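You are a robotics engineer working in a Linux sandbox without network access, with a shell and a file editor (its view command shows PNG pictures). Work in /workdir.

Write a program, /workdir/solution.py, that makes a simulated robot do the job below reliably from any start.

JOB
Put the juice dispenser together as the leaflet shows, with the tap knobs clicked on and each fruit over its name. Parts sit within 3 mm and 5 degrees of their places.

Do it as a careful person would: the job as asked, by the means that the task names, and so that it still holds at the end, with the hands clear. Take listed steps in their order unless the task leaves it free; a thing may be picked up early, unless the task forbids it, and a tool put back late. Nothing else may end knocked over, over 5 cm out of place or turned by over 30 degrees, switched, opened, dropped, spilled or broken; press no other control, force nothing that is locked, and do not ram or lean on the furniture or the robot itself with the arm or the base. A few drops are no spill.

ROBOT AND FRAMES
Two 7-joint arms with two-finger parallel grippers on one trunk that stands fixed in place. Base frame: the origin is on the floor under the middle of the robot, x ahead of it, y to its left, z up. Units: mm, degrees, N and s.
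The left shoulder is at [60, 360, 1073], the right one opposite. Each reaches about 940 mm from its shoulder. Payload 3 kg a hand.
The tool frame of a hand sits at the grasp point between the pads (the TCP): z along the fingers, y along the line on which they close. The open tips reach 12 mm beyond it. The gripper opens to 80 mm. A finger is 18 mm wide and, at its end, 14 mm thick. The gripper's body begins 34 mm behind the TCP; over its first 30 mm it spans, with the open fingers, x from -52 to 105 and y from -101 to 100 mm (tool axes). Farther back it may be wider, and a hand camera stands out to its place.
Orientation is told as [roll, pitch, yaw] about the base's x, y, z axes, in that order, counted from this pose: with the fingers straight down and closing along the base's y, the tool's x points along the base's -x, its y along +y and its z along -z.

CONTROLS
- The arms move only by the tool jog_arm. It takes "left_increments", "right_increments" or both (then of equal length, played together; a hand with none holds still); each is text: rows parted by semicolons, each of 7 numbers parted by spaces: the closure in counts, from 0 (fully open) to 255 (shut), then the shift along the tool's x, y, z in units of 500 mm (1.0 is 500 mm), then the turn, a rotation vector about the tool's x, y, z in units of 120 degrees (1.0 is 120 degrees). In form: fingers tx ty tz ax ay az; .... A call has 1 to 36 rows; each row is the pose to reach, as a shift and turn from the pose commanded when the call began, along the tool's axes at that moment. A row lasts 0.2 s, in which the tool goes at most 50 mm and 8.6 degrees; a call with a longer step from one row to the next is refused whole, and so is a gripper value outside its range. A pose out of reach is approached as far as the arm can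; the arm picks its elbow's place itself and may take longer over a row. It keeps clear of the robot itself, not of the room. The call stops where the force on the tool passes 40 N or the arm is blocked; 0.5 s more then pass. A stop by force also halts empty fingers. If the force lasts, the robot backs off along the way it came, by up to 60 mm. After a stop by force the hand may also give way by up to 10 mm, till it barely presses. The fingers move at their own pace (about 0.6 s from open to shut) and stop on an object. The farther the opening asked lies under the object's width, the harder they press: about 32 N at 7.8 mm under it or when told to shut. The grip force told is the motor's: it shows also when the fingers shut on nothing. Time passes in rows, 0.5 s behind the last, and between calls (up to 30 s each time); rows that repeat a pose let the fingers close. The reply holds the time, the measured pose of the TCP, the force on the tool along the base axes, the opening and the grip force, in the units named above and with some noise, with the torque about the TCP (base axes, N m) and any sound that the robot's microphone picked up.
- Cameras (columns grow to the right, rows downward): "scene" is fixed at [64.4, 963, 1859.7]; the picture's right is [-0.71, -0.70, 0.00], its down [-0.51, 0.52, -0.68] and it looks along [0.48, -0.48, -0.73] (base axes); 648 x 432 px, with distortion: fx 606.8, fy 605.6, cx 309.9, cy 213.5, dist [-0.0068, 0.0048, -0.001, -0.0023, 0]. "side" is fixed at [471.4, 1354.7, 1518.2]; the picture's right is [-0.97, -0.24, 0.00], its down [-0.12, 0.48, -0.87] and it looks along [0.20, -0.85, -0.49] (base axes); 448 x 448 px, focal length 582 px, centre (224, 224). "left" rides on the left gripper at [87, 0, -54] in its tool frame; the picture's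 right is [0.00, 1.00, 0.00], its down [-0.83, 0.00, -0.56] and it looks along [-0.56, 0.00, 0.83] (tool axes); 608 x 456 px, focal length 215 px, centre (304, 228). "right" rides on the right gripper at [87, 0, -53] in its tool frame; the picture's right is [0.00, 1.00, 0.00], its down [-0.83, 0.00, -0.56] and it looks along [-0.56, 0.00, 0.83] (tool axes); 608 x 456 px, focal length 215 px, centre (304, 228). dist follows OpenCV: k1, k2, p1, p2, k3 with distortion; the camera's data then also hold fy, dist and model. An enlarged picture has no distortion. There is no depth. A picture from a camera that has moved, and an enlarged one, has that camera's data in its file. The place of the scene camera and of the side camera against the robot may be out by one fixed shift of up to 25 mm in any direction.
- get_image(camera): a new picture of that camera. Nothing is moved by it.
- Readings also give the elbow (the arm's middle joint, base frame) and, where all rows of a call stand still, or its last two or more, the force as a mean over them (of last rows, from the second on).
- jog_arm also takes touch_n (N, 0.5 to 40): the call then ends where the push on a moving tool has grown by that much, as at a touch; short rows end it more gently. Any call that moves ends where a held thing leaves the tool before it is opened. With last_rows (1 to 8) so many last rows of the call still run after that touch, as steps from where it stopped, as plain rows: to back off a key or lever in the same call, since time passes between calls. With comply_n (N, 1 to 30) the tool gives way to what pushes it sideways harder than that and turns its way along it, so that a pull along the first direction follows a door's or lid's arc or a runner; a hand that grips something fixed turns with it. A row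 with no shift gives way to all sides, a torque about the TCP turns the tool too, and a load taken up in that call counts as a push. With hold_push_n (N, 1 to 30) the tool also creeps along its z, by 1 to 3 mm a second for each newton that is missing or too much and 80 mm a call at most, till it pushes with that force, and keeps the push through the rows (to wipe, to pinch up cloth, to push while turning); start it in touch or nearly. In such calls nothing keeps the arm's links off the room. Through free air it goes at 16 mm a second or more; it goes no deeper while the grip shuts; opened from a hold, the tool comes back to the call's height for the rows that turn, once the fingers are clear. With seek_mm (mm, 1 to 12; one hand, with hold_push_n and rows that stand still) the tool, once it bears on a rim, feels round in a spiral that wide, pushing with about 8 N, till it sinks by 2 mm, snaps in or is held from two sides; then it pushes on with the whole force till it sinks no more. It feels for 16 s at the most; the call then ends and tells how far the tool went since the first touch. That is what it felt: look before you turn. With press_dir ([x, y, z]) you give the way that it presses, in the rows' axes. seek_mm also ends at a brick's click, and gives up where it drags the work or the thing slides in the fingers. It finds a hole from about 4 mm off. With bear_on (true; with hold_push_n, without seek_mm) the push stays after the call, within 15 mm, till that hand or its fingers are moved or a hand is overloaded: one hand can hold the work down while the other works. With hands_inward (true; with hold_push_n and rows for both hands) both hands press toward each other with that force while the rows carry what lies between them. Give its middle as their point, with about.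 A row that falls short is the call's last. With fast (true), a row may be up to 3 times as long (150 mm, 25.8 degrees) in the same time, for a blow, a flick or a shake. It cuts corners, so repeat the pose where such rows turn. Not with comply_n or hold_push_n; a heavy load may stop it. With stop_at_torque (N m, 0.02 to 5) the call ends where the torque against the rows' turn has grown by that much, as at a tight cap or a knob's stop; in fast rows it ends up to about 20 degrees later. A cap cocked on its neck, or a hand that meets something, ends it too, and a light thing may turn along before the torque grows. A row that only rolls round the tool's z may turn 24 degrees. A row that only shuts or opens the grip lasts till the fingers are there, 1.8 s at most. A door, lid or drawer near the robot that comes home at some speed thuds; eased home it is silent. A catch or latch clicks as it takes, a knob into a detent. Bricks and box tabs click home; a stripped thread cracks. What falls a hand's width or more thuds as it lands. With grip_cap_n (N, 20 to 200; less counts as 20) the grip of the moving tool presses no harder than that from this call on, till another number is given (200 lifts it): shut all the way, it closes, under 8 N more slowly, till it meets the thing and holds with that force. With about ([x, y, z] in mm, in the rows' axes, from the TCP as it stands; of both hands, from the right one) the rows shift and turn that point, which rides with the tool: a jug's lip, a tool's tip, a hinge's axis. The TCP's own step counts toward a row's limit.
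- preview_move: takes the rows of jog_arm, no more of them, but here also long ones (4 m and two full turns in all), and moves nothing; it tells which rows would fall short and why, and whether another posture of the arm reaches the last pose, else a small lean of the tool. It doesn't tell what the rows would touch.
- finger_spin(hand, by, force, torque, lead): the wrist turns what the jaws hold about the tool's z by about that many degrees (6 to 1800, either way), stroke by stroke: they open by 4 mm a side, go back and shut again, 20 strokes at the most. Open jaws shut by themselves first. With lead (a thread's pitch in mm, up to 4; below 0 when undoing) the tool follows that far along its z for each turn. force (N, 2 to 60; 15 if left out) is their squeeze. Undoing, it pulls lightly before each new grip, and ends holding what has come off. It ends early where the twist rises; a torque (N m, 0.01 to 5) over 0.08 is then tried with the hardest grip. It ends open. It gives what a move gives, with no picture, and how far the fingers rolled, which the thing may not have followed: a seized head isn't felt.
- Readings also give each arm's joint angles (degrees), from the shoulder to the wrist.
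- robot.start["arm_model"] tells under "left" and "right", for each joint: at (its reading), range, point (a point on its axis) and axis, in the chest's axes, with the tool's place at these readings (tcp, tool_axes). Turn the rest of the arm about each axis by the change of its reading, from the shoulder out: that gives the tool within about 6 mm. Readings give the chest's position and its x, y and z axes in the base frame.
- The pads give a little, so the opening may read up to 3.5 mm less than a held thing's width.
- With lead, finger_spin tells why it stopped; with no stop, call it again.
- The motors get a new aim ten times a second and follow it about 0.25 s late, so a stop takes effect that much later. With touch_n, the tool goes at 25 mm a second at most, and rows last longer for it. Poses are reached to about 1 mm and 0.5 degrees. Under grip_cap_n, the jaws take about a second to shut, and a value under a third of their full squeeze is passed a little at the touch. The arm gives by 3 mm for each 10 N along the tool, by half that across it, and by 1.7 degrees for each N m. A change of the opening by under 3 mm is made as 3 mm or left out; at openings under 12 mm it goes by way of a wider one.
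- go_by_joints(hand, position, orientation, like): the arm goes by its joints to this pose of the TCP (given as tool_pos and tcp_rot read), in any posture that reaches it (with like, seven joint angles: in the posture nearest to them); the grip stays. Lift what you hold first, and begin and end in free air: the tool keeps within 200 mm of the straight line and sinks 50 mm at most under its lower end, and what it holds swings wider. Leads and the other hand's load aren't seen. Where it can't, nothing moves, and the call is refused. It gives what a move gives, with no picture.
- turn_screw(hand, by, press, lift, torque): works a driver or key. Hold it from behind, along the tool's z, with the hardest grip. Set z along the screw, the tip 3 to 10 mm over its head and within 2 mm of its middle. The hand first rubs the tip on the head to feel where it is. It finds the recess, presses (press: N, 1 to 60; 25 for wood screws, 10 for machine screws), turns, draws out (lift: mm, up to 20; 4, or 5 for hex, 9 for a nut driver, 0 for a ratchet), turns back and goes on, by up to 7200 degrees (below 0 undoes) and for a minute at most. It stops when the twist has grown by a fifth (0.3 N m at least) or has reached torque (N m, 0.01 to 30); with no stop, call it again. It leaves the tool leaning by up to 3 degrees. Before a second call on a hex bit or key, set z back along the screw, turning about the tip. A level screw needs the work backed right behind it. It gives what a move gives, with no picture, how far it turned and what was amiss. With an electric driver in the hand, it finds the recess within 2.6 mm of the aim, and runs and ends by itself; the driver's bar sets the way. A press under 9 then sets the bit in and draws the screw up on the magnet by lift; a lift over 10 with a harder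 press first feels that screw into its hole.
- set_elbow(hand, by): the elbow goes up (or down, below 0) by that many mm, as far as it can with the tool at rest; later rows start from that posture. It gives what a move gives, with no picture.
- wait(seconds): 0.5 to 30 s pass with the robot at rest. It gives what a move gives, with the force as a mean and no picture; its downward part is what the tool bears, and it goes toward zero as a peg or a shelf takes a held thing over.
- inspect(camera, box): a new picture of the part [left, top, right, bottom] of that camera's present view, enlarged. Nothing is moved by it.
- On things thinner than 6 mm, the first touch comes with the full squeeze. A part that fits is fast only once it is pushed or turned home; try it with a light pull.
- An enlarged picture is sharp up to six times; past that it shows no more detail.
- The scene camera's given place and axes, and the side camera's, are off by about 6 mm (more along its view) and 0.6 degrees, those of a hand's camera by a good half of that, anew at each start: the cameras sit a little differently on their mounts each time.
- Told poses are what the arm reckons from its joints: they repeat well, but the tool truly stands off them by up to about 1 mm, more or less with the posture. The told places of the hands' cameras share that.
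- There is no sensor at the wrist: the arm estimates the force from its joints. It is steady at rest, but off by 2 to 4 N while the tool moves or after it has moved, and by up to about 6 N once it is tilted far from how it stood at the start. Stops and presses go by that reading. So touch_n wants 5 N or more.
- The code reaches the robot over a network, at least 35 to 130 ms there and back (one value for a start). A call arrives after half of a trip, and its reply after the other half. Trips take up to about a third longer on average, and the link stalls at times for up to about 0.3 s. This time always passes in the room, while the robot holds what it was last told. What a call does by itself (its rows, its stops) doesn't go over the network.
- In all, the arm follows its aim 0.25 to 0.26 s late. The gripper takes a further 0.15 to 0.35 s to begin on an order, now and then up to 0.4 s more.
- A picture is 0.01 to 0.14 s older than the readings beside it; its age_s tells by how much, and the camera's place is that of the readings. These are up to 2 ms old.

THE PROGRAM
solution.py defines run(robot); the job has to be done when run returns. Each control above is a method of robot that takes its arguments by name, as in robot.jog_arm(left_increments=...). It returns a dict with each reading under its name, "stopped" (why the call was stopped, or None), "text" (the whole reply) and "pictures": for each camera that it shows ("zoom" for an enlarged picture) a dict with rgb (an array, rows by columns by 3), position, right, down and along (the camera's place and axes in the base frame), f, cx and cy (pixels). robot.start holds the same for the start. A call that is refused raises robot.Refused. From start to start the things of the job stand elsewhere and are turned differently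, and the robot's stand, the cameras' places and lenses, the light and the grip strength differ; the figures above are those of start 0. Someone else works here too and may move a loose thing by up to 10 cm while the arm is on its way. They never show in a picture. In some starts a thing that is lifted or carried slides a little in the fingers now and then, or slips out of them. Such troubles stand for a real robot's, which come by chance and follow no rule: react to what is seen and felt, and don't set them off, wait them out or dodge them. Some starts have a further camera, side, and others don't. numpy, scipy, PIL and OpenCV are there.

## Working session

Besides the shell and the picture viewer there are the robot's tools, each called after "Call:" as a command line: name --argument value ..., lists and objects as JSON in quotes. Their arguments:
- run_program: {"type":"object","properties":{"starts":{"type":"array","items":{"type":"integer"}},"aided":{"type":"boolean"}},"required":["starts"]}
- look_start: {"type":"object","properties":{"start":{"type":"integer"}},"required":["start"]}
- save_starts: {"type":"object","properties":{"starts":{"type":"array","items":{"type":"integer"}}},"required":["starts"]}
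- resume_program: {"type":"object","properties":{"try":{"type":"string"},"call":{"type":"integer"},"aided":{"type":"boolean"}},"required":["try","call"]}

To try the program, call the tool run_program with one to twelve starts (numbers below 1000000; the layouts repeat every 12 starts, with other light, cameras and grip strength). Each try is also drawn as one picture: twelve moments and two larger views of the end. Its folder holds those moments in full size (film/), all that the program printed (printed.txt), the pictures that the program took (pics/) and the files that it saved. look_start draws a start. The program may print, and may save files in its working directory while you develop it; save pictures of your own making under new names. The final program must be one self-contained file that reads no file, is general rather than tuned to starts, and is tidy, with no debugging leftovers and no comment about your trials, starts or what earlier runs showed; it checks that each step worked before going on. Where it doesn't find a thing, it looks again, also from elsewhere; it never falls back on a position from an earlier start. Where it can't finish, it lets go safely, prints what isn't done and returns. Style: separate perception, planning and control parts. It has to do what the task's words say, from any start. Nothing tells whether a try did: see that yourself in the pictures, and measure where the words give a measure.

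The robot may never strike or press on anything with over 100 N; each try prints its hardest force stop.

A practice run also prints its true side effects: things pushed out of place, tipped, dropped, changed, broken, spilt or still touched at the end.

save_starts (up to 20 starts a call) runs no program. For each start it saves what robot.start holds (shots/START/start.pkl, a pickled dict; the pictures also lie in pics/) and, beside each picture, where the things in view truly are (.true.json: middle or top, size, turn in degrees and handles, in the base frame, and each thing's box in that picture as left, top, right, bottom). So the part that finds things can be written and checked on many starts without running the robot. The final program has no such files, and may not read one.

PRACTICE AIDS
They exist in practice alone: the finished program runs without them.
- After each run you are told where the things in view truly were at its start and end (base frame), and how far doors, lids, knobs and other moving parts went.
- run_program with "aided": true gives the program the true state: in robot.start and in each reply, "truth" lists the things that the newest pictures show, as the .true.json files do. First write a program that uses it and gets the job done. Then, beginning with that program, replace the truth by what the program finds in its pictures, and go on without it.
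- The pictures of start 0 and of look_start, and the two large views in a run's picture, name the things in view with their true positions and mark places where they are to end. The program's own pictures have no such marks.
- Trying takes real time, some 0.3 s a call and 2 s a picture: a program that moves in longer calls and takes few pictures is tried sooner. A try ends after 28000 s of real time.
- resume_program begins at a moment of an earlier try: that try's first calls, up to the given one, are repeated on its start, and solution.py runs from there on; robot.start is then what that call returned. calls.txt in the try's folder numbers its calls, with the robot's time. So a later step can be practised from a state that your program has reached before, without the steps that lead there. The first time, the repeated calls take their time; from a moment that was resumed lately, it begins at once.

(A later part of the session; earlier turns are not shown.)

```bash
cd /workdir && ls && ls dev dev/src && wc -l dev/src/* && cat dev/src/10_geometry.py dev/src/20_models.py
```

```text
build.py
dev
lg.sh
mont.py
pics
runs
shots
showtrue.py
solution.py
start0
dev:
ba.py
ba1.py
ba2.py
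ba3.py
c1.py
c2.py
c3.py
c4.py
c5.py
c6.py
cal.pkl
dv.py
e1.py
e2.py
e3.py
e4.py
e5.py
e6.py
e7.py
e8.py
e9.py
ed.py
ld.py
mountsC.pkl
mountsR.pkl
p1.py
p2.py
rect.py
rv.py
src
t1.py
t2.py
xlib.py

dev/src:
10_geometry.py
20_models.py
30_edges.py
40_finding.py
50_planning.py
60_control.py
70_job.py
90_dev.py
  257 dev/src/10_geometry.py
  199 dev/src/20_models.py
  196 dev/src/30_edges.py
  275 dev/src/40_finding.py
  231 dev/src/50_planning.py
  154 dev/src/60_control.py
  286 dev/src/70_job.py
   66 dev/src/90_dev.py
 1664 total
"""Assemble the two-bowl juice dispenser in the order of its leaflet.

Lengths are in mm and angles in degrees; a pose is a 4 x 4 matrix in the robot's base frame.
The file runs: geometry, part models, perception, planning, control, the job.
"""
import itertools
from dataclasses import dataclass, field, replace
from functools import cached_property, lru_cache

import cv2
import numpy as np
from scipy.optimize import least_squares
from scipy.spatial.transform import Rotation

# ======================================================================================
# Geometry
# ======================================================================================

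UP = np.array([0.0, 0.0, 1.0])


def unit(v):
    return v / (np.linalg.norm(v, axis=-1, keepdims=True) + 1e-12)


def wrap(angle, period=360.0):
    return (angle + period / 2) % period - period / 2


def turn(axes, angles):
    return Rotation.from_euler(axes, angles, degrees=True).as_matrix()


def make_pose(position=(0, 0, 0), axes=None):
    pose = np.eye(4)
    pose[:3, 3] = position
    if axes is not None:
        pose[:3, :3] = axes
    return pose


def inverse(pose):
    return make_pose(-pose[:3, :3].T @ pose[:3, 3], pose[:3, :3].T)


def to_world(pose, points):
    return np.asarray(points, float) @ pose[:3, :3].T + pose[:3, 3]


def to_local(pose, points):
    return (np.asarray(points, float) - pose[:3, 3]) @ pose[:3, :3]


def shifted(pose, offset):
    return make_pose(pose[:3, 3] + offset, pose[:3, :3])


def nudged(pose, step, frame):
    """The pose after a shift (step[:3]) and a turn (step[3:], radians) given in a frame."""
    return frame @ make_pose(step[:3], Rotation.from_rotvec(step[3:]).as_matrix()) @ inverse(frame) @ pose


def difference(pose, reference, frame):
    """The step that nudged() needs to take the reference to the pose."""
    change = inverse(frame) @ pose @ inverse(reference) @ frame
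    return np.r_[change[:3, 3], Rotation.from_matrix(change[:3, :3]).as_rotvec()]


def is_upright(pose):
    return abs(pose[2, 2]) > 0.97


def azimuth(v):
    return np.degrees(np.arctan2(v[1], v[0]))


def angle_between(a, b):
    return np.degrees(np.arccos(np.clip(unit(a) @ unit(b), -1, 1)))


def lattice(*ticks):
    return np.stack(np.meshgrid(*ticks, indexing="ij"), -1).reshape(-1, len(ticks))


def slab_crossing(points, eye, low, high):
    """Where the sight lines from points (0) to the eye (1) enter and leave a box."""
    way = eye - points
    way = np.where(np.abs(way) < 1e-9, 1e-9, way)
    a, b = (low - points) / way, (high - points) / way
    return np.maximum(np.minimum(a, b).max(1), 0), np.minimum(np.maximum(a, b).min(1), 1)


def line_samples(a, b, spacing):
    """Points along a straight edge, clear of its corners, with their tangents."""
    a, b = np.asarray(a, float), np.asarray(b, float)
    count = sample_count(np.linalg.norm(b - a), spacing)
    share = 0.05 + 0.9 * (np.arange(count) + 0.5) / max(count, 1)
    return np.hstack([a + share[:, None] * (b - a), np.tile(unit(b - a), (count, 1))])


def sample_count(length, spacing):
    return int(min(round(length / spacing), 90))


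class Box:
    """A cuboid with its sides along the axes. Outline rows: point, tangent, on-silhouette flag."""

    def __init__(self, xs, ys, zs):
        self.low, self.high = np.sort(np.array([xs, ys, zs], float), axis=1).T

    def distance(self, points):
        gap = np.maximum(self.low - points, points - self.high)
        return np.linalg.norm(np.maximum(gap, 0), axis=-1) + np.minimum(gap.max(-1), 0)

    def hides(self, points, eye, grow):
        enter, leave = slab_crossing(points, eye, self.low - grow, self.high + grow)
        return enter < leave

    def outline(self, eye, spacing):
        rows = []
        bounds = np.array([self.low, self.high])
        facing = np.array([eye < self.low, eye > self.high])
        for along, i, j in itertools.product(range(3), (0, 1), (0, 1)):
            p, q = (along + 1) % 3, (along + 2) % 3
            if facing[i, p] or facing[j, q]:
                ends = bounds.copy()
                ends[:, p], ends[:, q] = bounds[i, p], bounds[j, q]
                line = line_samples(*ends, spacing)
                rows.append(np.c_[line, np.full(len(line), facing[i, p] != facing[j, q])])
        return np.vstack(rows) if rows else np.zeros((0, 7))

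    def skin(self, spacing):
        ticks = [np.linspace(a, b, int(np.ceil((b - a) / spacing)) + 1) for a, b in zip(self.low, self.high)]
        return np.vstack([lattice(*(t[[0, -1]] if k == face else t for k, t in enumerate(ticks)))
                          for face in range(3)])


class Lathe:
    """A solid of revolution about an upright axis; its (radius, height) profile runs anticlockwise."""

    CREASE = np.cos(np.radians(40))

    def __init__(self, profile, at=(0, 0), opaque=True):
        self.profile = np.array(profile, float)
        self.sides = np.roll(self.profile, -1, 0) - self.profile
        self.normals = unit(self.sides[:, ::-1] * [1, -1])
        self.real = self.profile[:, 0] + np.roll(self.profile[:, 0], -1) > 0
        self.at = np.array([*at, 0.0])
        radius = self.profile[:, 0].max()
        self.low = self.at + [-radius, -radius, self.profile[:, 1].min()]
        self.high = self.at + [radius, radius, self.profile[:, 1].max()]
        self.opaque = opaque

    def distance(self, points):
        r = np.hypot(points[..., 0] - self.at[0], points[..., 1] - self.at[1])
        z = points[..., 2]
        nearest, inside = np.full(r.shape, np.inf), np.zeros(r.shape, bool)
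        for (r0, z0), (dr, dz) in zip(self.profile[self.real], self.sides[self.real]):
            share = np.clip(((r - r0) * dr + (z - z0) * dz) / (dr * dr + dz * dz), 0, 1)
            nearest = np.minimum(nearest, np.hypot(r - r0 - share * dr, z - z0 - share * dz))
            if dz:
                inside ^= ((z0 > z) != (z0 + dz > z)) & (r < r0 + (z - z0) * dr / dz)
        return np.where(inside, -nearest, nearest)

    def hides(self, points, eye, grow):
        enter, leave = slab_crossing(points, eye, self.low - grow, self.high + grow)
        hidden = (enter < leave) & self.opaque
        if hidden.any():
            share = np.linspace(enter[hidden], leave[hidden], 24)[..., None]
            hidden[hidden] = self.distance(points[hidden] + share * (eye - points[hidden])).min(0) < grow
        return hidden

    def ring(self, r, z, angles):
        return self.at + np.c_[r * np.cos(angles), r * np.sin(angles), np.full(len(angles), z)]

    def outline(self, eye, spacing):
        rows = []
        ex, ey, ez = eye - self.at
        for k, (r, z) in enumerate(self.profile):
            angles = np.linspace(0, 2 * np.pi, sample_count(2 * np.pi * r, spacing), endpoint=False)
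            sight = np.c_[ex * np.cos(angles) + ey * np.sin(angles) - r, np.full(len(angles), ez - z)]
            before, after = sight @ self.normals[k - 1] > 0, sight @ self.normals[k] > 0
            creased = self.normals[k - 1] @ self.normals[k] < self.CREASE
            circle = np.c_[self.ring(r, z, angles), -np.sin(angles), np.cos(angles), 0 * angles, before != after]
            rows.append(circle[(before != after) | (creased & before)])
            dr, dz = self.sides[k]
            if self.real[k] and dz > 0:
                cosine = (r + (ez - z) * dr / dz) / (np.hypot(ex, ey) + 1e-9)
                if abs(cosine) < 0.98:
                    grazing = np.arctan2(ey, ex) + np.arccos(cosine) * np.array([-1, 1])
                    for a, b in zip(self.ring(r, z, grazing), self.ring(r + dr, z + dz, grazing)):
                        line = line_samples(a, b, spacing)
                        rows.append(np.c_[line, np.ones(len(line))])
        return np.vstack(rows)

    def skin(self, spacing):
        rings = []
        for start, side in zip(self.profile[self.real], self.sides[self.real]):
            for share in np.arange(0, 1, 1 / np.ceil(np.linalg.norm(side) / spacing)):
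                r, z = start + share * side
                count = int(2 * np.pi * r / spacing) + 4
                rings.append(self.ring(r, z, np.arange(count) * 2 * np.pi / count))
        return np.vstack(rings)


class Line:
    """A straight edge without a body."""

    def __init__(self, a, b):
        self.ends = a, b
        self.low, self.high = np.minimum(a, b), np.maximum(a, b)

    def outline(self, eye, spacing):
        line = line_samples(*self.ends, spacing)
        return np.c_[line, np.ones(len(line))]


class Ring:
    """A level, circular edge without a body."""

    def __init__(self, radius, height):
        self.radius, self.height = radius, height

    def outline(self, eye, spacing):
        angles = np.linspace(0, 2 * np.pi, sample_count(2 * np.pi * self.radius, spacing), endpoint=False)
        cos, sin, one = np.cos(angles), np.sin(angles), np.ones(len(angles))
        return np.c_[self.radius * cos, self.radius * sin, self.height * one, -sin, cos, 0 * one, one]


class Shape:
    """A union of solids. Pictures show their edges, unless other edges are named."""

    def __init__(self, solids, edges=None):
        self.solids, self.edges = solids, edges or solids
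        self.low = np.min([s.low for s in solids or edges], axis=0)
        self.high = np.max([s.high for s in solids or edges], axis=0)
        self.middle, self.span = (self.low + self.high) / 2, (self.high - self.low).max()

    def corners(self, margin=0):
        return lattice(*zip(self.low - margin, self.high + margin))

    def distance(self, points):
        return np.min([s.distance(points) for s in self.solids], axis=0)

    def hides(self, points, eye, grow):
        hidden = np.zeros(len(points), bool)
        for solid in self.solids:
            hidden |= solid.hides(points, eye, grow)
        return hidden

    def outline(self, eye, spacing):
        rows = np.vstack([edge.outline(eye, spacing) for edge in self.edges])
        return rows[~self.hides(rows[:, :3], eye, -0.15)]

    @lru_cache(maxsize=None)
    def skin(self, spacing):
        return np.vstack([s.skin(spacing) for s in self.solids])
# ======================================================================================
# Models. A part's origin is under its middle; the base's is on the table between its posts.
# ======================================================================================

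STATION = 72.0
LABEL_MIDDLE = (-72.2, 82.5)
PAD_HALF_WIDTH, PAD_TIP, PAD_MIDDLE = 9.0, 12.0, 3.0
FULL_OPENING = 80.0
NOMINAL_MOUNT = make_pose([86.8, 0, -53.2], turn("YZ", [-34.23, 90]))


def base_shape():
    solids = [Box((-72.7, 72.7), (-145.5, 145.5), (124, 129.4)),
              Box((-72.1, 71), (-144.4, 144.4), (0, 126)),
              Box((-162.7, -71), (-144.4, 144.4), (0, 5.5))]
    labels = []
    for y in (STATION, -STATION):
        solids.append(Lathe([(0, 129), (20, 129), (20, 173), (14, 180), (3, 180), (3, 195), (1.8, 196.5),
                             (0, 196.5)], (0, y)))
        solids.append(Box((-160, -156.5), (y - 30, y + 30), (5, 11.5)))
        for side in (1, -1):
            solids.append(Box((-160, -71), (y + side * 29, y + side * 32.5), (5, 11.5)))
            solids.append(Box((-72, -62), (y + side * 8.5, y + side * 13.5), (129, 140)))
        x, z = LABEL_MIDDLE
        corners = [(x, y + 42.55 * a, z + 25 * b) for a, b in ((1, 1), (1, -1), (-1, -1), (-1, 1))]
        labels += map(Line, corners, corners[1:] + corners[:1])
    return Shape(solids, solids + labels)


def pan_shape():
    solids, edges = [Box((-39.5, 39.5), (-27.5, 27.5), (0, 3))], []
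    for side in (1, -1):
        solids += [Box((side * 39.5, side * 37.3), (-27.5, 27.5), (0, 21.4)),
                   Box((-39.5, 39.5), (side * 27.5, side * 25.3), (0, 21.4))]
        for x, y, z in ((39.55, 27.55, 21.5), (37.3, 25.3, 21.4), (39.55, 27.55, 0.7)):
            edges += [Line((side * x, -24, z), (side * x, 24, z)), Line((-37, side * y, z), (37, side * y, z))]
    return Shape(solids, edges)


def grid_shape():
    sides = [Box((-36, 36), (side * 24, side * 21.7), (0, 28)) for side in (1, -1)]
    ends = [Box((end * 36, end * 33.7), (-22, 22), (12, 28)) for end in (1, -1)]
    slats = [Box((8.68 * k - 2, 8.68 * k + 2), (-22, 22), (22.5, 28)) for k in range(-3, 4)]
    return Shape(sides + ends + slats)


def paddle_shape():
    solids = [Lathe([(0, 31), (11, 31), (11, 49.5), (7, 54.5), (7, 97.5), (5, 100), (0, 100)])]
    for side, (inner, heights) in itertools.product((1, -1), [(10, (34, 46)), (24, (0, 35))]):
        radial = (side * inner, side * 36)
        solids += [Box(radial, (-1.5, 1.5), heights), Box((-1.5, 1.5), radial, heights)]
    return Shape(solids)


def tap_shape():
    return Shape([Lathe([(6.8, 0), (13, 0), (13, 44), (8.3, 44), (6.8, 42.5)], (-95, 0))])


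def bowl_shape():
    glass = Lathe([(28, 0), (60, 0), (60, 125), (57, 125), (57, 6), (28, 6)], opaque=False)
    tap = tap_shape().solids + [Box((-84, -59), (-6, 6), (0, 22))]
    return Shape([glass] + tap, [Ring(60.7, 123.3), Ring(57.9, 123.3), Ring(60, 5), Ring(28, 6)] + tap)


def turned(*profile):
    return Shape([Lathe(profile)])


@lru_cache(maxsize=None)
def jaws_shape(opening):
    """Palm and fingers in the tool frame."""
    solids = [Box((-22, 22), (-102, 102), (-70, -34))]
    for side in (1, -1):
        inner = opening / 2
        solids += [Box((-PAD_HALF_WIDTH, PAD_HALF_WIDTH), (side * inner, side * (inner + 14.5)), (-7, PAD_TIP)),
                   Box((-10, 10), (side * (inner + 8), side * (inner + 21)), (-16, -7)),
                   Box((-11, 11), (side * (inner + 10), side * (inner + 27)), (-34, -16))]
    return Shape(solids)


@lru_cache(maxsize=None)
def hand_shape(opening):
    """The jaws with the gripper's body, its camera and the last link."""
    return Shape(jaws_shape(opening).solids + [
        Box((-31, 31), (-102, 102), (-118, -70)), Box((-52, -31), (-17, 17), (-84, -46)),
        Box((72, 112), (-15, 15), (-90, -47)), Box((22, 76), (-12, 12), (-110, -62)),
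        Lathe([(0, -300), (48, -300), (48, -150), (92, -150), (92, -118), (0, -118)])])


def pad_edges():
    """The dark pads' borders as the hand's own camera sees them with the jaws wide open."""
    edges = []
    for side in (1, -1):
        edges += [Line((8.8, side * 49.25, -6), (8.8, side * 49.25, 9)),
                  Line((8.8, side * 48.15, -6.1), (-8.8, side * 48.15, -6.1)),
                  Line((-8.8, side * 40.5, -6.1), (-8.8, side * 48, -6.1))]
    return Shape([], edges)


@dataclass(frozen=True)
class Hold:
    """A way to hold a part: the jaws close on this width, with their tips this high above its foot.

    They may stand off its axis, aside (as they close) or along (across that); cost ranks the holds.
    """

    width: float
    tip: float
    aside: float = 0
    along: float = 0
    cost: float = 0

    def opening(self, play):
        return max(self.width + 2 * play, 14)


@dataclass(eq=False)
class Kind:
    """One sort of thing: how it looks, how it is held, and how it goes into its place.

    period: the turn about its axis after which it is the same again (0 if it is round)
    stand: how high it stands in a block's hole, if it comes in one
    seat: its place, from the foot of its station's post at table level
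    entry: how far above the seat it can first touch; press: the push that seats it, in N
    halt: how far above the seat the fingers must take a new grip, for the palm to clear the post
    tight: it is a push fit; soft: it squashes in a firm grip
    """

    name: str
    shape: Shape
    colour: str
    holds: list = ()
    count: int = 2
    period: float = 0
    stand: float = 0
    seat: tuple = ()
    entry: float = 0
    press: float = 8
    halt: float = 0
    tight: bool = False
    soft: bool = False


PADS, TAP = pad_edges(), tap_shape()
GRID_FRAME = Shape([Box((-36, 36), (-24, 24), (27.9, 28))])
BASE = Kind("base", base_shape(), "white", count=1, period=360)
BLOCK = Kind("block", Shape([Box((-42, 42), (-16, 16), (0, 36))]), "brown", period=180)
PAN = Kind("drip pan", pan_shape(), "dark",
           [Hold(56, 8.5), Hold(56, 8.5, along=14, cost=0.6), Hold(2.5, 8.5, aside=26.7, cost=2.5),
            Hold(2.5, 8.5, aside=26.7, along=14, cost=3)], period=180, seat=(-115, 0, 6), entry=6)
GRID = Kind("drip grid", grid_shape(), "white", [Hold(48, 20), Hold(48, 20, along=12, cost=1)],
            period=180, seat=(-115, 0, 10), entry=18)
SEAL = Kind("seal", turned((21.3, 0), (26.5, 0), (28, 1.5), (28, 10), (26, 12), (21.8, 12), (20.3, 10.5),
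                           (20.3, 1.5)), "blue", [Hold(55.5, 1.5)],
            seat=(0, 0, 130), entry=50, press=20, halt=26, tight=True, soft=True)
BEARING = Kind("bearing", turned((4.3, 0), (6.2, 0), (7, 0.8), (7, 14.7), (6, 16), (4.3, 16), (3.2, 14.8),
                                 (3.2, 1.2)), "black", [Hold(13.5, 2.5), Hold(13.5, 7.5, cost=1.5)],
               seat=(0, 0, 180), entry=17, press=28, tight=True)
BOWL = Kind("bowl", bowl_shape(), "glass", [Hold(3, 103, aside=58.3)],
            period=360, seat=(0, 0, 130), entry=13, press=12)
PADDLE = Kind("paddle", paddle_shape(), "white", [Hold(13.5, 81), Hold(13.5, 87, cost=1.5)],
              period=90, seat=(0, 0, 149), entry=16)
PISTON = Kind("piston", turned((0, 0), (5, 0), (6.6, 2), (6.6, 34), (11, 34), (11, 44.5), (3, 44.5), (3, 53.5),
                               (1.8, 55), (0, 55)), "steel", [Hold(21.5, 35.3)],
              stand=2, seat=(-95, 0, 140.7), entry=34, press=16, tight=True)
KNOB = Kind("knob", turned((0, 0), (12, 0), (12, 11), (14, 13), (14, 21.2), (9.3, 25.3), (0, 25.5)), "red",
            [Hold(27.5, 6), Hold(27.5, 11, cost=1)], seat=(-95, 0, 186), entry=10, press=30, tight=True)
LID = Kind("lid", turned((0, 0), (52, 0), (56, 7), (62, 7), (62, 10), (15, 13), (15, 33), (7.3, 33), (5.35, 31),
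                         (5.35, 15), (0, 15)), "dark", [Hold(29.5, 15), Hold(29.5, 20, cost=1)],
           seat=(0, 0, 248), entry=7)
LIME = Kind("lime", turned((0, 0), (5, 0), (5, 18), (10, 18), (16.5, 24), (17.6, 36), (13.2, 45.3), (5, 50),
                           (0, 51)), "green", [Hold(34.5, 21)], count=1, stand=18, seat=(0, 0, 263), entry=18)
MANGO = Kind("mango", turned((0, 0), (5, 0), (5, 18), (10, 18), (16.5, 25), (18.2, 39), (14, 52), (5, 58.5),
                             (0, 59)), "orange", [Hold(36, 24)], count=1, stand=18, seat=(0, 0, 263), entry=18)

LEAFLET = [PAN, GRID, SEAL, BEARING, BOWL, PADDLE, PISTON, KNOB, LID]
CARRIERS = {GRID: PAN, PISTON: BOWL, KNOB: PISTON, MANGO: LID, LIME: LID}
SEARCH_ORDER = [LID, PAN, SEAL, KNOB, LIME, MANGO, BOWL, GRID, PADDLE, BLOCK, PISTON, BEARING]


@dataclass(eq=False)
class Thing:
    kind: Kind
    pose: np.ndarray
    fixed: bool = False

    @property
    def middle(self):
        return to_world(self.pose, self.kind.shape.middle)


@dataclass
class Load:
    """A part in a hand: how it is held, its pose in the tool frame, and where it was taken from."""

    kind: Kind
    hold: Hold
    grip: np.ndarray
    origin: np.ndarray
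```

```bash
cd /workdir && cat dev/src/30_edges.py dev/src/40_finding.py
```

```text
# ======================================================================================
# Perception: pictures and edges
# ======================================================================================

COLOURS = dict(
    dark=[((-0.12, 0.12), (-0.25, 0.1), (0, 0.75)), ((-0.15, 0.3), (-0.3, 0.7), (0, 0.42))],
    black=[((-0.2, 0.4), (-0.3, 0.8), (0, 0.45))],
    white=[((-0.2, 0.14), (-0.25, 0.28), (0.6, 9))],
    glass=[((-0.1, 0.1), (-0.1, 0.3), (0.45, 9))],
    steel=[((-0.2, 0.4), (-0.25, 0.32), (0.2, 9))],
    brown=[((0.19, 0.45), (0.1, 0.7), (0.25, 1.1))],
    blue=[((-9, -0.12), (-9, -0.1), (0, 9))],
    red=[((0.55, 9), (-0.3, 0.7), (0, 9))],
    green=[((-9, -0.18), (0.55, 9), (0, 9))],
    orange=[((0.15, 0.65), (0.78, 9), (0.55, 9))])
VIVID = ("blue", "red", "green", "orange")


@dataclass
class Camera:
    """What is known of a hand's camera: its pose in the tool frame and how it shows grey."""

    mount: np.ndarray = field(default_factory=NOMINAL_MOUNT.copy)
    grey: np.ndarray = field(default_factory=lambda: np.array([180.0, 170.0, 158.0]))


class View:
    """A picture with its camera's pose (x right, y down, z along the view) and the hand in it."""

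    def __init__(self, picture, camera, tool_position, opening):
        axes = Rotation.from_matrix(np.transpose([picture[key] for key in ("right", "down", "along")]))
        self.tool = make_pose(tool_position, axes.as_matrix() @ NOMINAL_MOUNT[:3, :3].T)
        self.camera, self.opening = camera, round(opening)
        self.focal, self.centre = picture["f"], np.array([picture["cx"], picture["cy"]]) - 0.5
        self.rgb = cv2.GaussianBlur(np.asarray(picture["rgb"], np.float32), (0, 0), 0.8)
        self.size = np.array(self.rgb.shape[1::-1])

    @property
    def pose(self):
        return self.tool @ self.camera.mount

    @property
    def eye(self):
        return self.pose[:3, 3]

    def scale(self, point):
        """Pixels per millimetre at a point."""
        return self.focal / max(to_local(self.pose, point)[2], 60.0)

    def project(self, points):
        local = to_local(self.pose, points)
        return self.centre + self.focal * local[..., :2] / np.maximum(local[..., 2:], 1.0)

    def rays(self, pixels):
        flat = (np.asarray(pixels, float) - self.centre) / self.focal
        return unit(np.concatenate([flat, np.ones_like(flat[..., :1])], -1) @ self.pose[:3, :3].T)

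    def on_level(self, pixels, height):
        rays = self.rays(pixels)
        return self.eye + rays * (height - self.eye[2]) / np.minimum(rays[..., 2:], -1e-3)

    def covers(self, pixels, margin=0):
        return np.all((pixels >= margin) & (pixels <= self.size - 1 - margin), axis=-1)

    def hidden(self, points, blockers):
        """Which points lie behind the hand itself or one of the (shape, pose) blockers."""
        hidden = jaws_shape(self.opening).hides(to_local(self.tool, points), self.camera.mount[:3, 3], 0.8)
        for shape, pose in blockers:
            hidden |= shape.hides(to_local(pose, points), to_local(pose, self.eye), -0.3)
        return hidden

    @cached_property
    def grain(self):
        """Cosine and sine of twice the edge direction at each pixel, fading out where it is flat."""
        gx, gy = (cv2.Sobel(self.rgb, cv2.CV_32F, *order, scale=1 / 8) for order in ((1, 0), (0, 1)))
        xx, xy, yy = (cv2.GaussianBlur((a * b).sum(2), (0, 0), 1.0) for a, b in ((gx, gx), (gx, gy), (gy, gy)))
        return np.dstack([xx - yy, 2 * xy]) / (xx + yy + 60)[..., None]

    @cached_property
    def tints(self):
        """Log red/green, log green/blue and brightness at each pixel, against the camera's grey."""
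        logs = np.log((self.rgb + 4) / self.camera.grey)
        return np.dstack([-np.diff(logs), self.rgb.max(2) / self.camera.grey.max()]).astype(np.float32)

    def mask(self, colour):
        ranges = [cv2.inRange(self.tints, *np.transpose(limits).astype(float)) for limits in COLOURS[colour]]
        return np.any(ranges, axis=0).astype(np.float32)


def zoom_box(points):
    """The box in a hand camera's picture that takes in these points of the camera's frame."""
    size = np.array([608.0, 456.0])
    pixels = np.clip(size / 2 + 215 * points[:, :2] / np.maximum(points[:, 2:], 1), 0, size)
    half = size / 2 * np.clip(1.06 * (np.ptp(pixels, axis=0) / size).max(), 1 / 6, 1)
    middle = np.clip((pixels.min(0) + pixels.max(0)) / 2, half, size - half)
    return [int(round(x)) for x in (*(middle - half), *(middle + half))]


def sample(image, pixels, border=cv2.BORDER_CONSTANT):
    """Values of an image at a two-dimensional array of pixels."""
    pixels = np.asarray(pixels, np.float32)
    return cv2.remap(image, pixels[..., 0], pixels[..., 1], cv2.INTER_LINEAR, borderMode=border)


class Outline:
    """The edges of a posed shape that a view should show, and where they turn up in it."""

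    GAP = 4.0

    def __init__(self, view, shape, pose, blockers=()):
        self.view = view
        self.scale = view.scale(to_world(pose, shape.middle))
        rows = shape.outline(to_local(pose, view.eye), self.GAP / self.scale)
        points = to_world(pose, rows[:, :3])
        keep = view.covers(view.project(points), 3) & (to_local(view.pose, points)[:, 2] > 15)
        if shape is not PADS:
            keep[keep] = ~view.hidden(points[keep], blockers)
        self.points, self.outer = points[keep], rows[keep, 6] > 0
        self.shown = self.outer.sum() / max(rows[:, 6].sum(), 1)
        self.pixels = view.project(self.points)
        along = unit(view.project(self.points + 0.05 * rows[keep, 3:6] @ pose[:3, :3].T) - self.pixels)
        self.normals = along[:, ::-1] * [1, -1]

    def jacobian(self, frame):
        """How many pixels each edge moves along its normal for a step of nudged() in the frame."""
        local = to_local(self.view.pose, self.points)
        inward = -(self.normals * local[:, :2]).sum(1) / local[:, 2]
        slopes = np.c_[self.normals, inward] * self.view.focal / local[:, 2:]
        slopes = slopes @ self.view.pose[:3, :3].T @ frame[:3, :3]
        return np.hstack([slopes, np.cross(to_local(frame, self.points), slopes)])

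    def match(self, reach):
        """Offset of the likeliest edge within reach pixels of each sample, and a weight for it."""
        if not len(self.points):
            return np.zeros(0), np.zeros(0)
        across = np.arange(-reach - 2, reach + 3)
        colours = sample(self.view.rgb, self.pixels[:, None] + across[:, None] * self.normals[:, None],
                         cv2.BORDER_REPLICATE)
        strength = np.linalg.norm(colours[:, 2:] - colours[:, :-2], axis=2) / 2
        steps = across[2:-2]
        before, here, after = strength[:, :-2], strength[:, 1:-1], strength[:, 2:]
        merit = np.sqrt(here) * (here >= before) * (here >= after) * np.exp(-(steps / reach) ** 2)
        pick = (np.arange(len(merit)), merit.argmax(1))
        bend = np.minimum(before[pick] - 2 * here[pick] + after[pick], -1e-3)
        offsets = steps[pick[1]] + np.clip((before[pick] - after[pick]) / (2 * bend), -0.5, 0.5)
        return offsets, np.clip((here[pick] - 2.5) / 6, 0, 1) * (merit[pick] > 0)

    def support(self):
        """The share of the silhouette that lies on a like-directed edge of the picture."""
        if self.outer.sum() < 6:
            return 0.0
        slack = max(1.5, 0.5 * self.scale)
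        offsets, weights = self.match(int(slack) + 2)
        nx, ny = self.normals.T
        grain = unit(sample(self.view.grain, [self.pixels + offsets[:, None] * self.normals])[0])
        aligned = grain[:, 0] * (nx * nx - ny * ny) + grain[:, 1] * 2 * nx * ny > 0.7
        return ((np.abs(offsets) < slack) & (weights > 0.1) & aligned)[self.outer].mean()


def scan(view, shape, guess, reaches, blockers=(), frame=None):
    """Try poses within reach along and about a frame's axes; give the one best met by like-directed edges."""
    outline = Outline(view, shape, guess, blockers)
    if not len(outline.points):
        return guess
    frame = make_pose(to_world(guess, shape.middle)) if frame is None else frame
    ticks = np.linspace(-1, 1, (65, 31, 17)[np.count_nonzero(reaches) - 1])
    steps = lattice(*(ticks * reach if reach else [0] for reach in np.r_[reaches[:3], np.radians(reaches[3:])]))
    some = slice(None, None, len(outline.points) // 200 + 1)
    points = to_local(frame, outline.points[some]) @ Rotation.from_rotvec(-steps[:, 3:]).as_matrix()
    pixels = view.project(to_world(frame, points + steps[:, None, :3]))
    grain = cv2.GaussianBlur(view.grain, (0, 0), max(1.4 * max(reaches[:3]) * outline.scale / len(ticks), 1.0))
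    nx, ny = outline.normals[some].T
    merit = (sample(grain, pixels) * np.c_[nx * nx - ny * ny, 2 * nx * ny]).sum((1, 2))
    return nudged(guess, steps[merit.argmax()], frame)


def fit(views, shape, guess, spread, reach, blockers=(), frame=None):
    """Draw a pose onto the edges that lie within reach mm of its outline.

    spread gives how far it may plausibly shift along and turn about the frame's three axes.
    """
    frame = make_pose(to_world(guess, shape.middle)) if frame is None else frame
    firmness = 1 / np.maximum(np.r_[spread[:3], np.radians(spread[3:])], 1e-6) ** 2
    pose = guess
    for share in (1, 1, 0.6, 0.4, 0.25, 0):
        matrix, vector = np.diag(firmness), -firmness * difference(pose, guess, frame)
        for view in views:
            outline = Outline(view, shape, pose, blockers)
            pixels = int(max(share * reach, 0.5) * outline.scale) + 2
            offsets, weights = outline.match(pixels)
            weights = weights / (1 + (3 * offsets / pixels) ** 2) / max(1.0, 0.5 * outline.scale) ** 2
            jacobian = outline.jacobian(frame)
            matrix += jacobian.T @ (weights[:, None] * jacobian)
            vector += jacobian.T @ (weights * offsets)
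        pose = nudged(pose, np.linalg.solve(matrix, vector), frame)
    return pose
# ======================================================================================
# Perception: calibration and finding things
# ======================================================================================


def blobs(mask, count):
    """Centres and areas of the largest patches of a mask."""
    closed = cv2.morphologyEx(mask.astype(np.uint8), cv2.MORPH_CLOSE, np.ones((3, 3), np.uint8))
    contours, _ = cv2.findContours(closed, cv2.RETR_EXTERNAL, cv2.CHAIN_APPROX_SIMPLE)
    moments = sorted((cv2.moments(cv2.convexHull(c)) for c in contours), key=lambda m: -m["m00"])
    return [np.array([m["m10"], m["m01"]]) / m["m00"] for m in moments[:count] if m["m00"] > 30]


def fit_base(view, guess):
    pose = scan(view, BASE.shape, guess, [20, 20, 0, 0, 0, 0])
    for reach in (8, 2):
        pose = fit([view], BASE.shape, pose, [20, 20, 20, 1, 1, 3], reach)
    return pose, Outline(view, BASE.shape, pose).support()


def find_base(view):
    """The base's pose and the side (+1: left) of its mango label, or None; found by its two labels."""
    for mango, lime in itertools.product(blobs(view.mask("orange"), 2), blobs(view.mask("green"), 2)):
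        ends = view.on_level([mango, lime], view.eye[2] - 1) - view.eye
        ends *= 2 * STATION / np.linalg.norm(ends[0] - ends[1])
        inward = np.cross(ends[0] - ends[1], UP)
        side = int(np.sign(inward @ ends[0]))
        axes = turn("z", azimuth(side * inward))
        origin = view.eye + ends.mean(0) - axes @ [LABEL_MIDDLE[0], 0, LABEL_MIDDLE[1]]
        pose, support = fit_base(view, make_pose(origin, axes))
        if support > 0.55:
            return make_pose(pose[:3, 3], turn("z", azimuth(pose[:3, 0]))), side
    return None


def calibrate(camera, base_views, pad_views, guess):
    """Set a camera's mount and grey from views of the base and of its own pads; give the base's pose."""
    fits = [(view, *fit_base(view, guess)) for view in base_views]
    sightings = [(view.tool, inverse(view.pose) @ pose) for view, pose, support in fits if support > 0.55]
    if len(sightings) < 3:
        return None
    frame = guess @ make_pose(BASE.shape.middle)
    noise = np.r_[[0.4] * 3, [np.radians(0.1)] * 3]

    def solve(freedom):
        start = camera.mount

        def unpack(x):
            return nudged(start, x[:6], np.eye(4)), nudged(guess, np.r_[x[6:9], 0, 0, x[9]], frame)

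        def errors(x):
            mount, base = unpack(x)
            misses = [difference(tool @ mount @ seen, base, frame) / noise for tool, seen in sightings]
            return np.r_[np.ravel(misses), x[:3] / freedom]

        camera.mount, base = unpack(least_squares(errors, np.zeros(10), x_scale="jac").x)
        return base

    solve(freedom=10.0)
    tool = pad_views[0].tool
    for reach in (3, 1):
        pads = fit(pad_views, PADS, tool, [3, 3, 3, 0, 0, 0], reach, frame=tool)
        camera.mount = shifted(camera.mount, -to_local(tool, pads[:3, 3]))
    if min(Outline(view, PADS, view.tool).support() for view in pad_views) < 0.6:
        return None
    base = solve(freedom=0.01)
    sole = to_world(base, lattice(np.linspace(-150, -100, 6), np.linspace(-25, 25, 6), [6]))
    camera.grey = np.median(sample(base_views[0].rgb, [base_views[0].project(sole)])[0], axis=0)
    return base


def resting_poses(kind):
    """The ways in which a thing may be found on the table, as poses over the origin."""
    return [make_pose([0, 0, kind.stand])]


@lru_cache(maxsize=None)
def probes(kind):
    """A few points in the body of a thing, at which its colour is looked for."""
    points = []
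    for solid in kind.shape.solids:
        inner = lattice(*np.linspace(solid.low, solid.high, 24)[1:-1].T)
        depth = -solid.distance(inner)
        inner = inner[(depth > min(1.5, 0.6 * depth.max())) & (inner[:, 2] > kind.stand)]
        count = max(60 // len(kind.shape.solids), 6)
        points.append(np.random.default_rng(0).choice(inner, count))
    return np.vstack(points)


def likeness(view, kind, pose, blockers):
    """How well (0 to 1) a thing at this pose agrees with the picture, and how much of it is in sight."""
    points = to_world(pose, probes(kind))
    points = points[view.covers(view.project(points)) & ~view.hidden(points, blockers)]
    if len(points) < 5:
        return 0.0, 0.0
    colour = sample(view.mask(kind.colour), [view.project(points)]).mean()
    outlines = [Outline(view, shape, pose, blockers) for shape in [kind.shape] + [TAP] * (kind is BOWL)]
    return min(o.support() for o in outlines) * min(1.0, colour / 0.55), min(o.shown for o in outlines)


def settle(view, kind, guess, blockers, reach):
    """The pose near a guess at which a resting thing shows in the picture."""
    turnable = kind.period > 0 or not is_upright(guess)
    frame = make_pose(to_world(guess, [0, 0, kind.shape.middle[2]]))
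    shape = GRID_FRAME if kind is GRID else kind.shape
    pose = scan(view, shape, guess, [reach, reach, 0, 0, 0, 14 * turnable], blockers, frame)
    if kind is BOWL:
        turns = [scan(view, TAP, pose @ make_pose(axes=turn("z", yaw)), [0, 0, 0, 0, 0, 16], blockers, pose)
                 for yaw in range(0, 360, 30)]
        outlines = [Outline(view, TAP, turned_pose, blockers) for turned_pose in turns]
        pose = turns[np.argmax([outline.support() * outline.shown for outline in outlines])]
    return fit([view], kind.shape, pose, [5, 5, 0, 0, 0, 10 * turnable], 2, blockers)


def centred(grip, hold):
    """A part's pose in the tool frame once the closing jaws have pushed it to their middle."""
    aside = to_world(grip, [0, 0, hold.tip + PAD_HALF_WIDTH])[1]
    return shifted(grip, [0, np.sign(aside) * hold.aside - aside, 0])


def find_in_hand(view, kind, grip):
    """The held part's pose in the tool frame, or None; it can slide and turn between the pads."""
    frame = view.tool @ make_pose([0, 0, PAD_MIDDLE])
    expected = view.tool @ grip
    kept = fit([view], kind.shape, expected, [0.5, 0.2, 0.5, 0.5, 1, 0.5], 1.5, frame=frame)
    slid = scan(view, kind.shape, expected, [8, 0, 8, 0, 16, 0], frame=frame)
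    slid = fit([view], kind.shape, slid, [3, 0.2, 3, 0.5, 5, 0.5], 1.5, frame=frame)
    kept_support, slid_support = (Outline(view, kind.shape, pose).support() for pose in (kept, slid))
    log("  support", round(kept_support, 2), round(slid_support, 2), brief(slid, expected))  # DEV
    if max(kept_support, slid_support) < 0.25:
        return None
    return inverse(view.tool) @ (slid if slid_support > kept_support + 0.1 else kept)


def free_mask(view, kind, things):
    """Pixels of a thing's colour that are not accounted for by the hand or by known things."""
    mask = view.mask(kind.colour)
    rivals = [(t.kind.shape, t.pose) for t in things if kind.colour not in VIVID or t.kind is kind]
    for shape, pose in rivals + [(jaws_shape(view.opening), view.tool)]:
        for solid in shape.solids:
            corners = to_world(pose, solid.skin(15))
            if getattr(solid, "opaque", True) or kind.colour in ("white", "glass"):
                hull = cv2.convexHull(np.clip(view.project(corners), -2e4, 2e4).astype(np.int32))
                cv2.fillConvexPoly(mask, hull, 0)
    return mask


def colour_seeds(view, kind, rest, mask, count):
    """Poses at which a thing resting that way would cover a patch of its colour."""
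    middle = to_world(rest, kind.shape.middle)
    scale = view.focal / max(view.eye[2] - middle[2], 100.0)
    around = cv2.blur(mask, (int(1.6 * kind.shape.span * scale) | 1,) * 2)
    step = max(1, int(scale * max(2.0, kind.shape.span / 30)))
    pixels = np.argwhere(around[::step, ::step] > 0.03)[:, ::-1] * step
    places = view.on_level(pixels, middle[2])
    near = np.linalg.norm(places - view.eye, axis=1) < 600
    pixels, places = pixels[near][:32000], places[near][:32000]
    if not len(pixels):
        return []
    period = kind.period if abs(rest[2, 2]) > 0.99 else 360
    turns = [make_pose(axes=turn("z", yaw)) @ shifted(rest, -middle) for yaw in np.arange(0, max(period, 1), 12)]
    cover = np.array([sample(mask, view.project(places[:, None] + to_world(pose, probes(kind)))).mean(1)
                      for pose in turns])
    merit = np.where(cover.max(0) > 0.4, cover.max(0) - 0.7 * around[pixels[:, 1], pixels[:, 0]], 0)
    seeds = []
    while len(seeds) < count and merit.max() > 0.25:
        best = merit.argmax()
        seeds.append(shifted(turns[cover[:, best].argmax()], places[best]))
        merit[np.linalg.norm(places - places[best], axis=1) < 0.5 * kind.shape.span] = 0
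    return seeds


class Scene:
    """What stands where. The base sets the table's level and the places of the parts."""

    FOUND = {BEARING: 0.8, PADDLE: 0.56}
    STILL_THERE = 0.42

    def __init__(self, base_pose):
        self.base = base_pose
        self.table = base_pose[2, 3]
        self.things = [Thing(BASE, base_pose, fixed=True)]

    def seat(self, kind, station):
        return self.base @ make_pose(np.add(kind.seat, [0, station * STATION, 0]))

    def of(self, kind):
        return [thing for thing in self.things if thing.kind is kind]

    def missing(self):
        return [kind for kind in SEARCH_ORDER if len(self.of(kind)) < kind.count]

    def blockers(self, near, but=None):
        return [(thing.kind.shape, thing.pose) for thing in self.things if thing is not but
                and np.linalg.norm(thing.middle[:2] - near[:2]) < 60 + thing.kind.shape.span]

    def track(self, view, thing, reach):
        """Bring a thing's pose up to date; False if the picture shows that it has gone."""
        blockers = self.blockers(thing.middle, thing)
        pose = settle(view, thing.kind, thing.pose, blockers, reach)
        log("    likeness", thing.kind.name, np.round(likeness(view, thing.kind, pose, blockers), 2), brief(pose, thing.pose))  # DEV
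        if likeness(view, thing.kind, pose, blockers)[0] < self.STILL_THERE:
            return False
        thing.pose = pose
        return True

    def forget(self, thing):
        self.things.remove(thing)

    def refresh(self, view, search=True):
        """Check the loose things in a picture and look for missing ones; True if any has moved."""
        moved = False
        for thing in [thing for thing in self.things if not thing.fixed]:
            before, blockers = thing.pose, self.blockers(thing.middle, thing)
            if view.scale(thing.middle) < 1 or Outline(view, thing.kind.shape, before, blockers).shown < 0.7:
                continue
            if not self.track(view, thing, 5):
                log("  gone", thing.kind.name, thing.middle)  # DEV
                self.forget(thing)
                moved = True
            elif np.linalg.norm(thing.pose[:3, 3] - before[:3, 3]) > 4:
                log("  shifted", thing.kind.name, brief(thing.pose, before))  # DEV
                moved = True
            else:
                thing.pose = before
        if search or moved:
            for kind in self.missing():
                self.search(view, kind)
        return moved

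    def drift(self, view, kind, seat, held):
        """How the surroundings of a seat show shifted in a view, through the arm's own small errors."""
        blockers = self.blockers(seat[:3, 3], self.things[0]) + [held]
        base = fit([view], BASE.shape, self.base, [1.5, 1.5, 1, 0, 0, 0.3], 2.5, blockers, seat)
        drift = base @ inverse(self.base)
        log("  base drift", brief(drift @ seat, seat), round(Outline(view, BASE.shape, base, blockers).support(), 2))  # DEV
        carriers = [thing for thing in self.of(CARRIERS.get(kind)) if thing.fixed]
        if not carriers:
            return drift
        carrier = min(carriers, key=lambda thing: np.linalg.norm(thing.middle - seat[:3, 3]))
        blockers = self.blockers(seat[:3, 3], carrier) + [held]
        pose = fit([view], carrier.kind.shape, drift @ carrier.pose, [1, 1, 0, 0, 0, 0], 2, blockers, seat)
        return pose @ inverse(carrier.pose)

    def search(self, view, kind):
        """Add the best match for a thing of this kind in the picture, if there is a good one."""
        mask = free_mask(view, kind, self.things)
        seeds = [block.pose @ make_pose([x, 0, kind.stand]) for block in self.of(BLOCK) for x in (-22, 22)
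                 if kind.stand]
        for rest in resting_poses(kind):
            seeds += colour_seeds(view, kind, shifted(rest, self.table * UP), mask, 4)
        best, best_merit = None, self.FOUND.get(kind, 0.62)
        for seed in seeds:
            blockers = self.blockers(seed[:3, 3])
            if Outline(view, kind.shape, seed, blockers).shown < 0.35:
                continue
            thing = Thing(kind, settle(view, kind, seed, blockers, 4 + kind.shape.span / 12))
            merit, shown = likeness(view, kind, thing.pose, blockers)
            merit *= min(1.0, shown / (0.4 if kind.stand else 0.65))
            if merit > best_merit and not self.overlaps(thing):
                best, best_merit = thing, merit
        if best:
            best.merit = best_merit  # DEV
            self.things.append(best)
        return best

    def overlaps(self, thing):
        """Whether a thing would stand in the room that another one takes up."""
        for other in self.things:
            middle = to_local(other.pose, thing.middle)
            in_block = BLOCK in (other.kind, thing.kind) and (other.kind.stand or thing.kind.stand)
            if not in_block and other.kind.shape.distance(middle[None])[0] < 15 \
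                    and np.all((middle > other.kind.shape.low) & (middle < other.kind.shape.high)):
                return True
        return False
```

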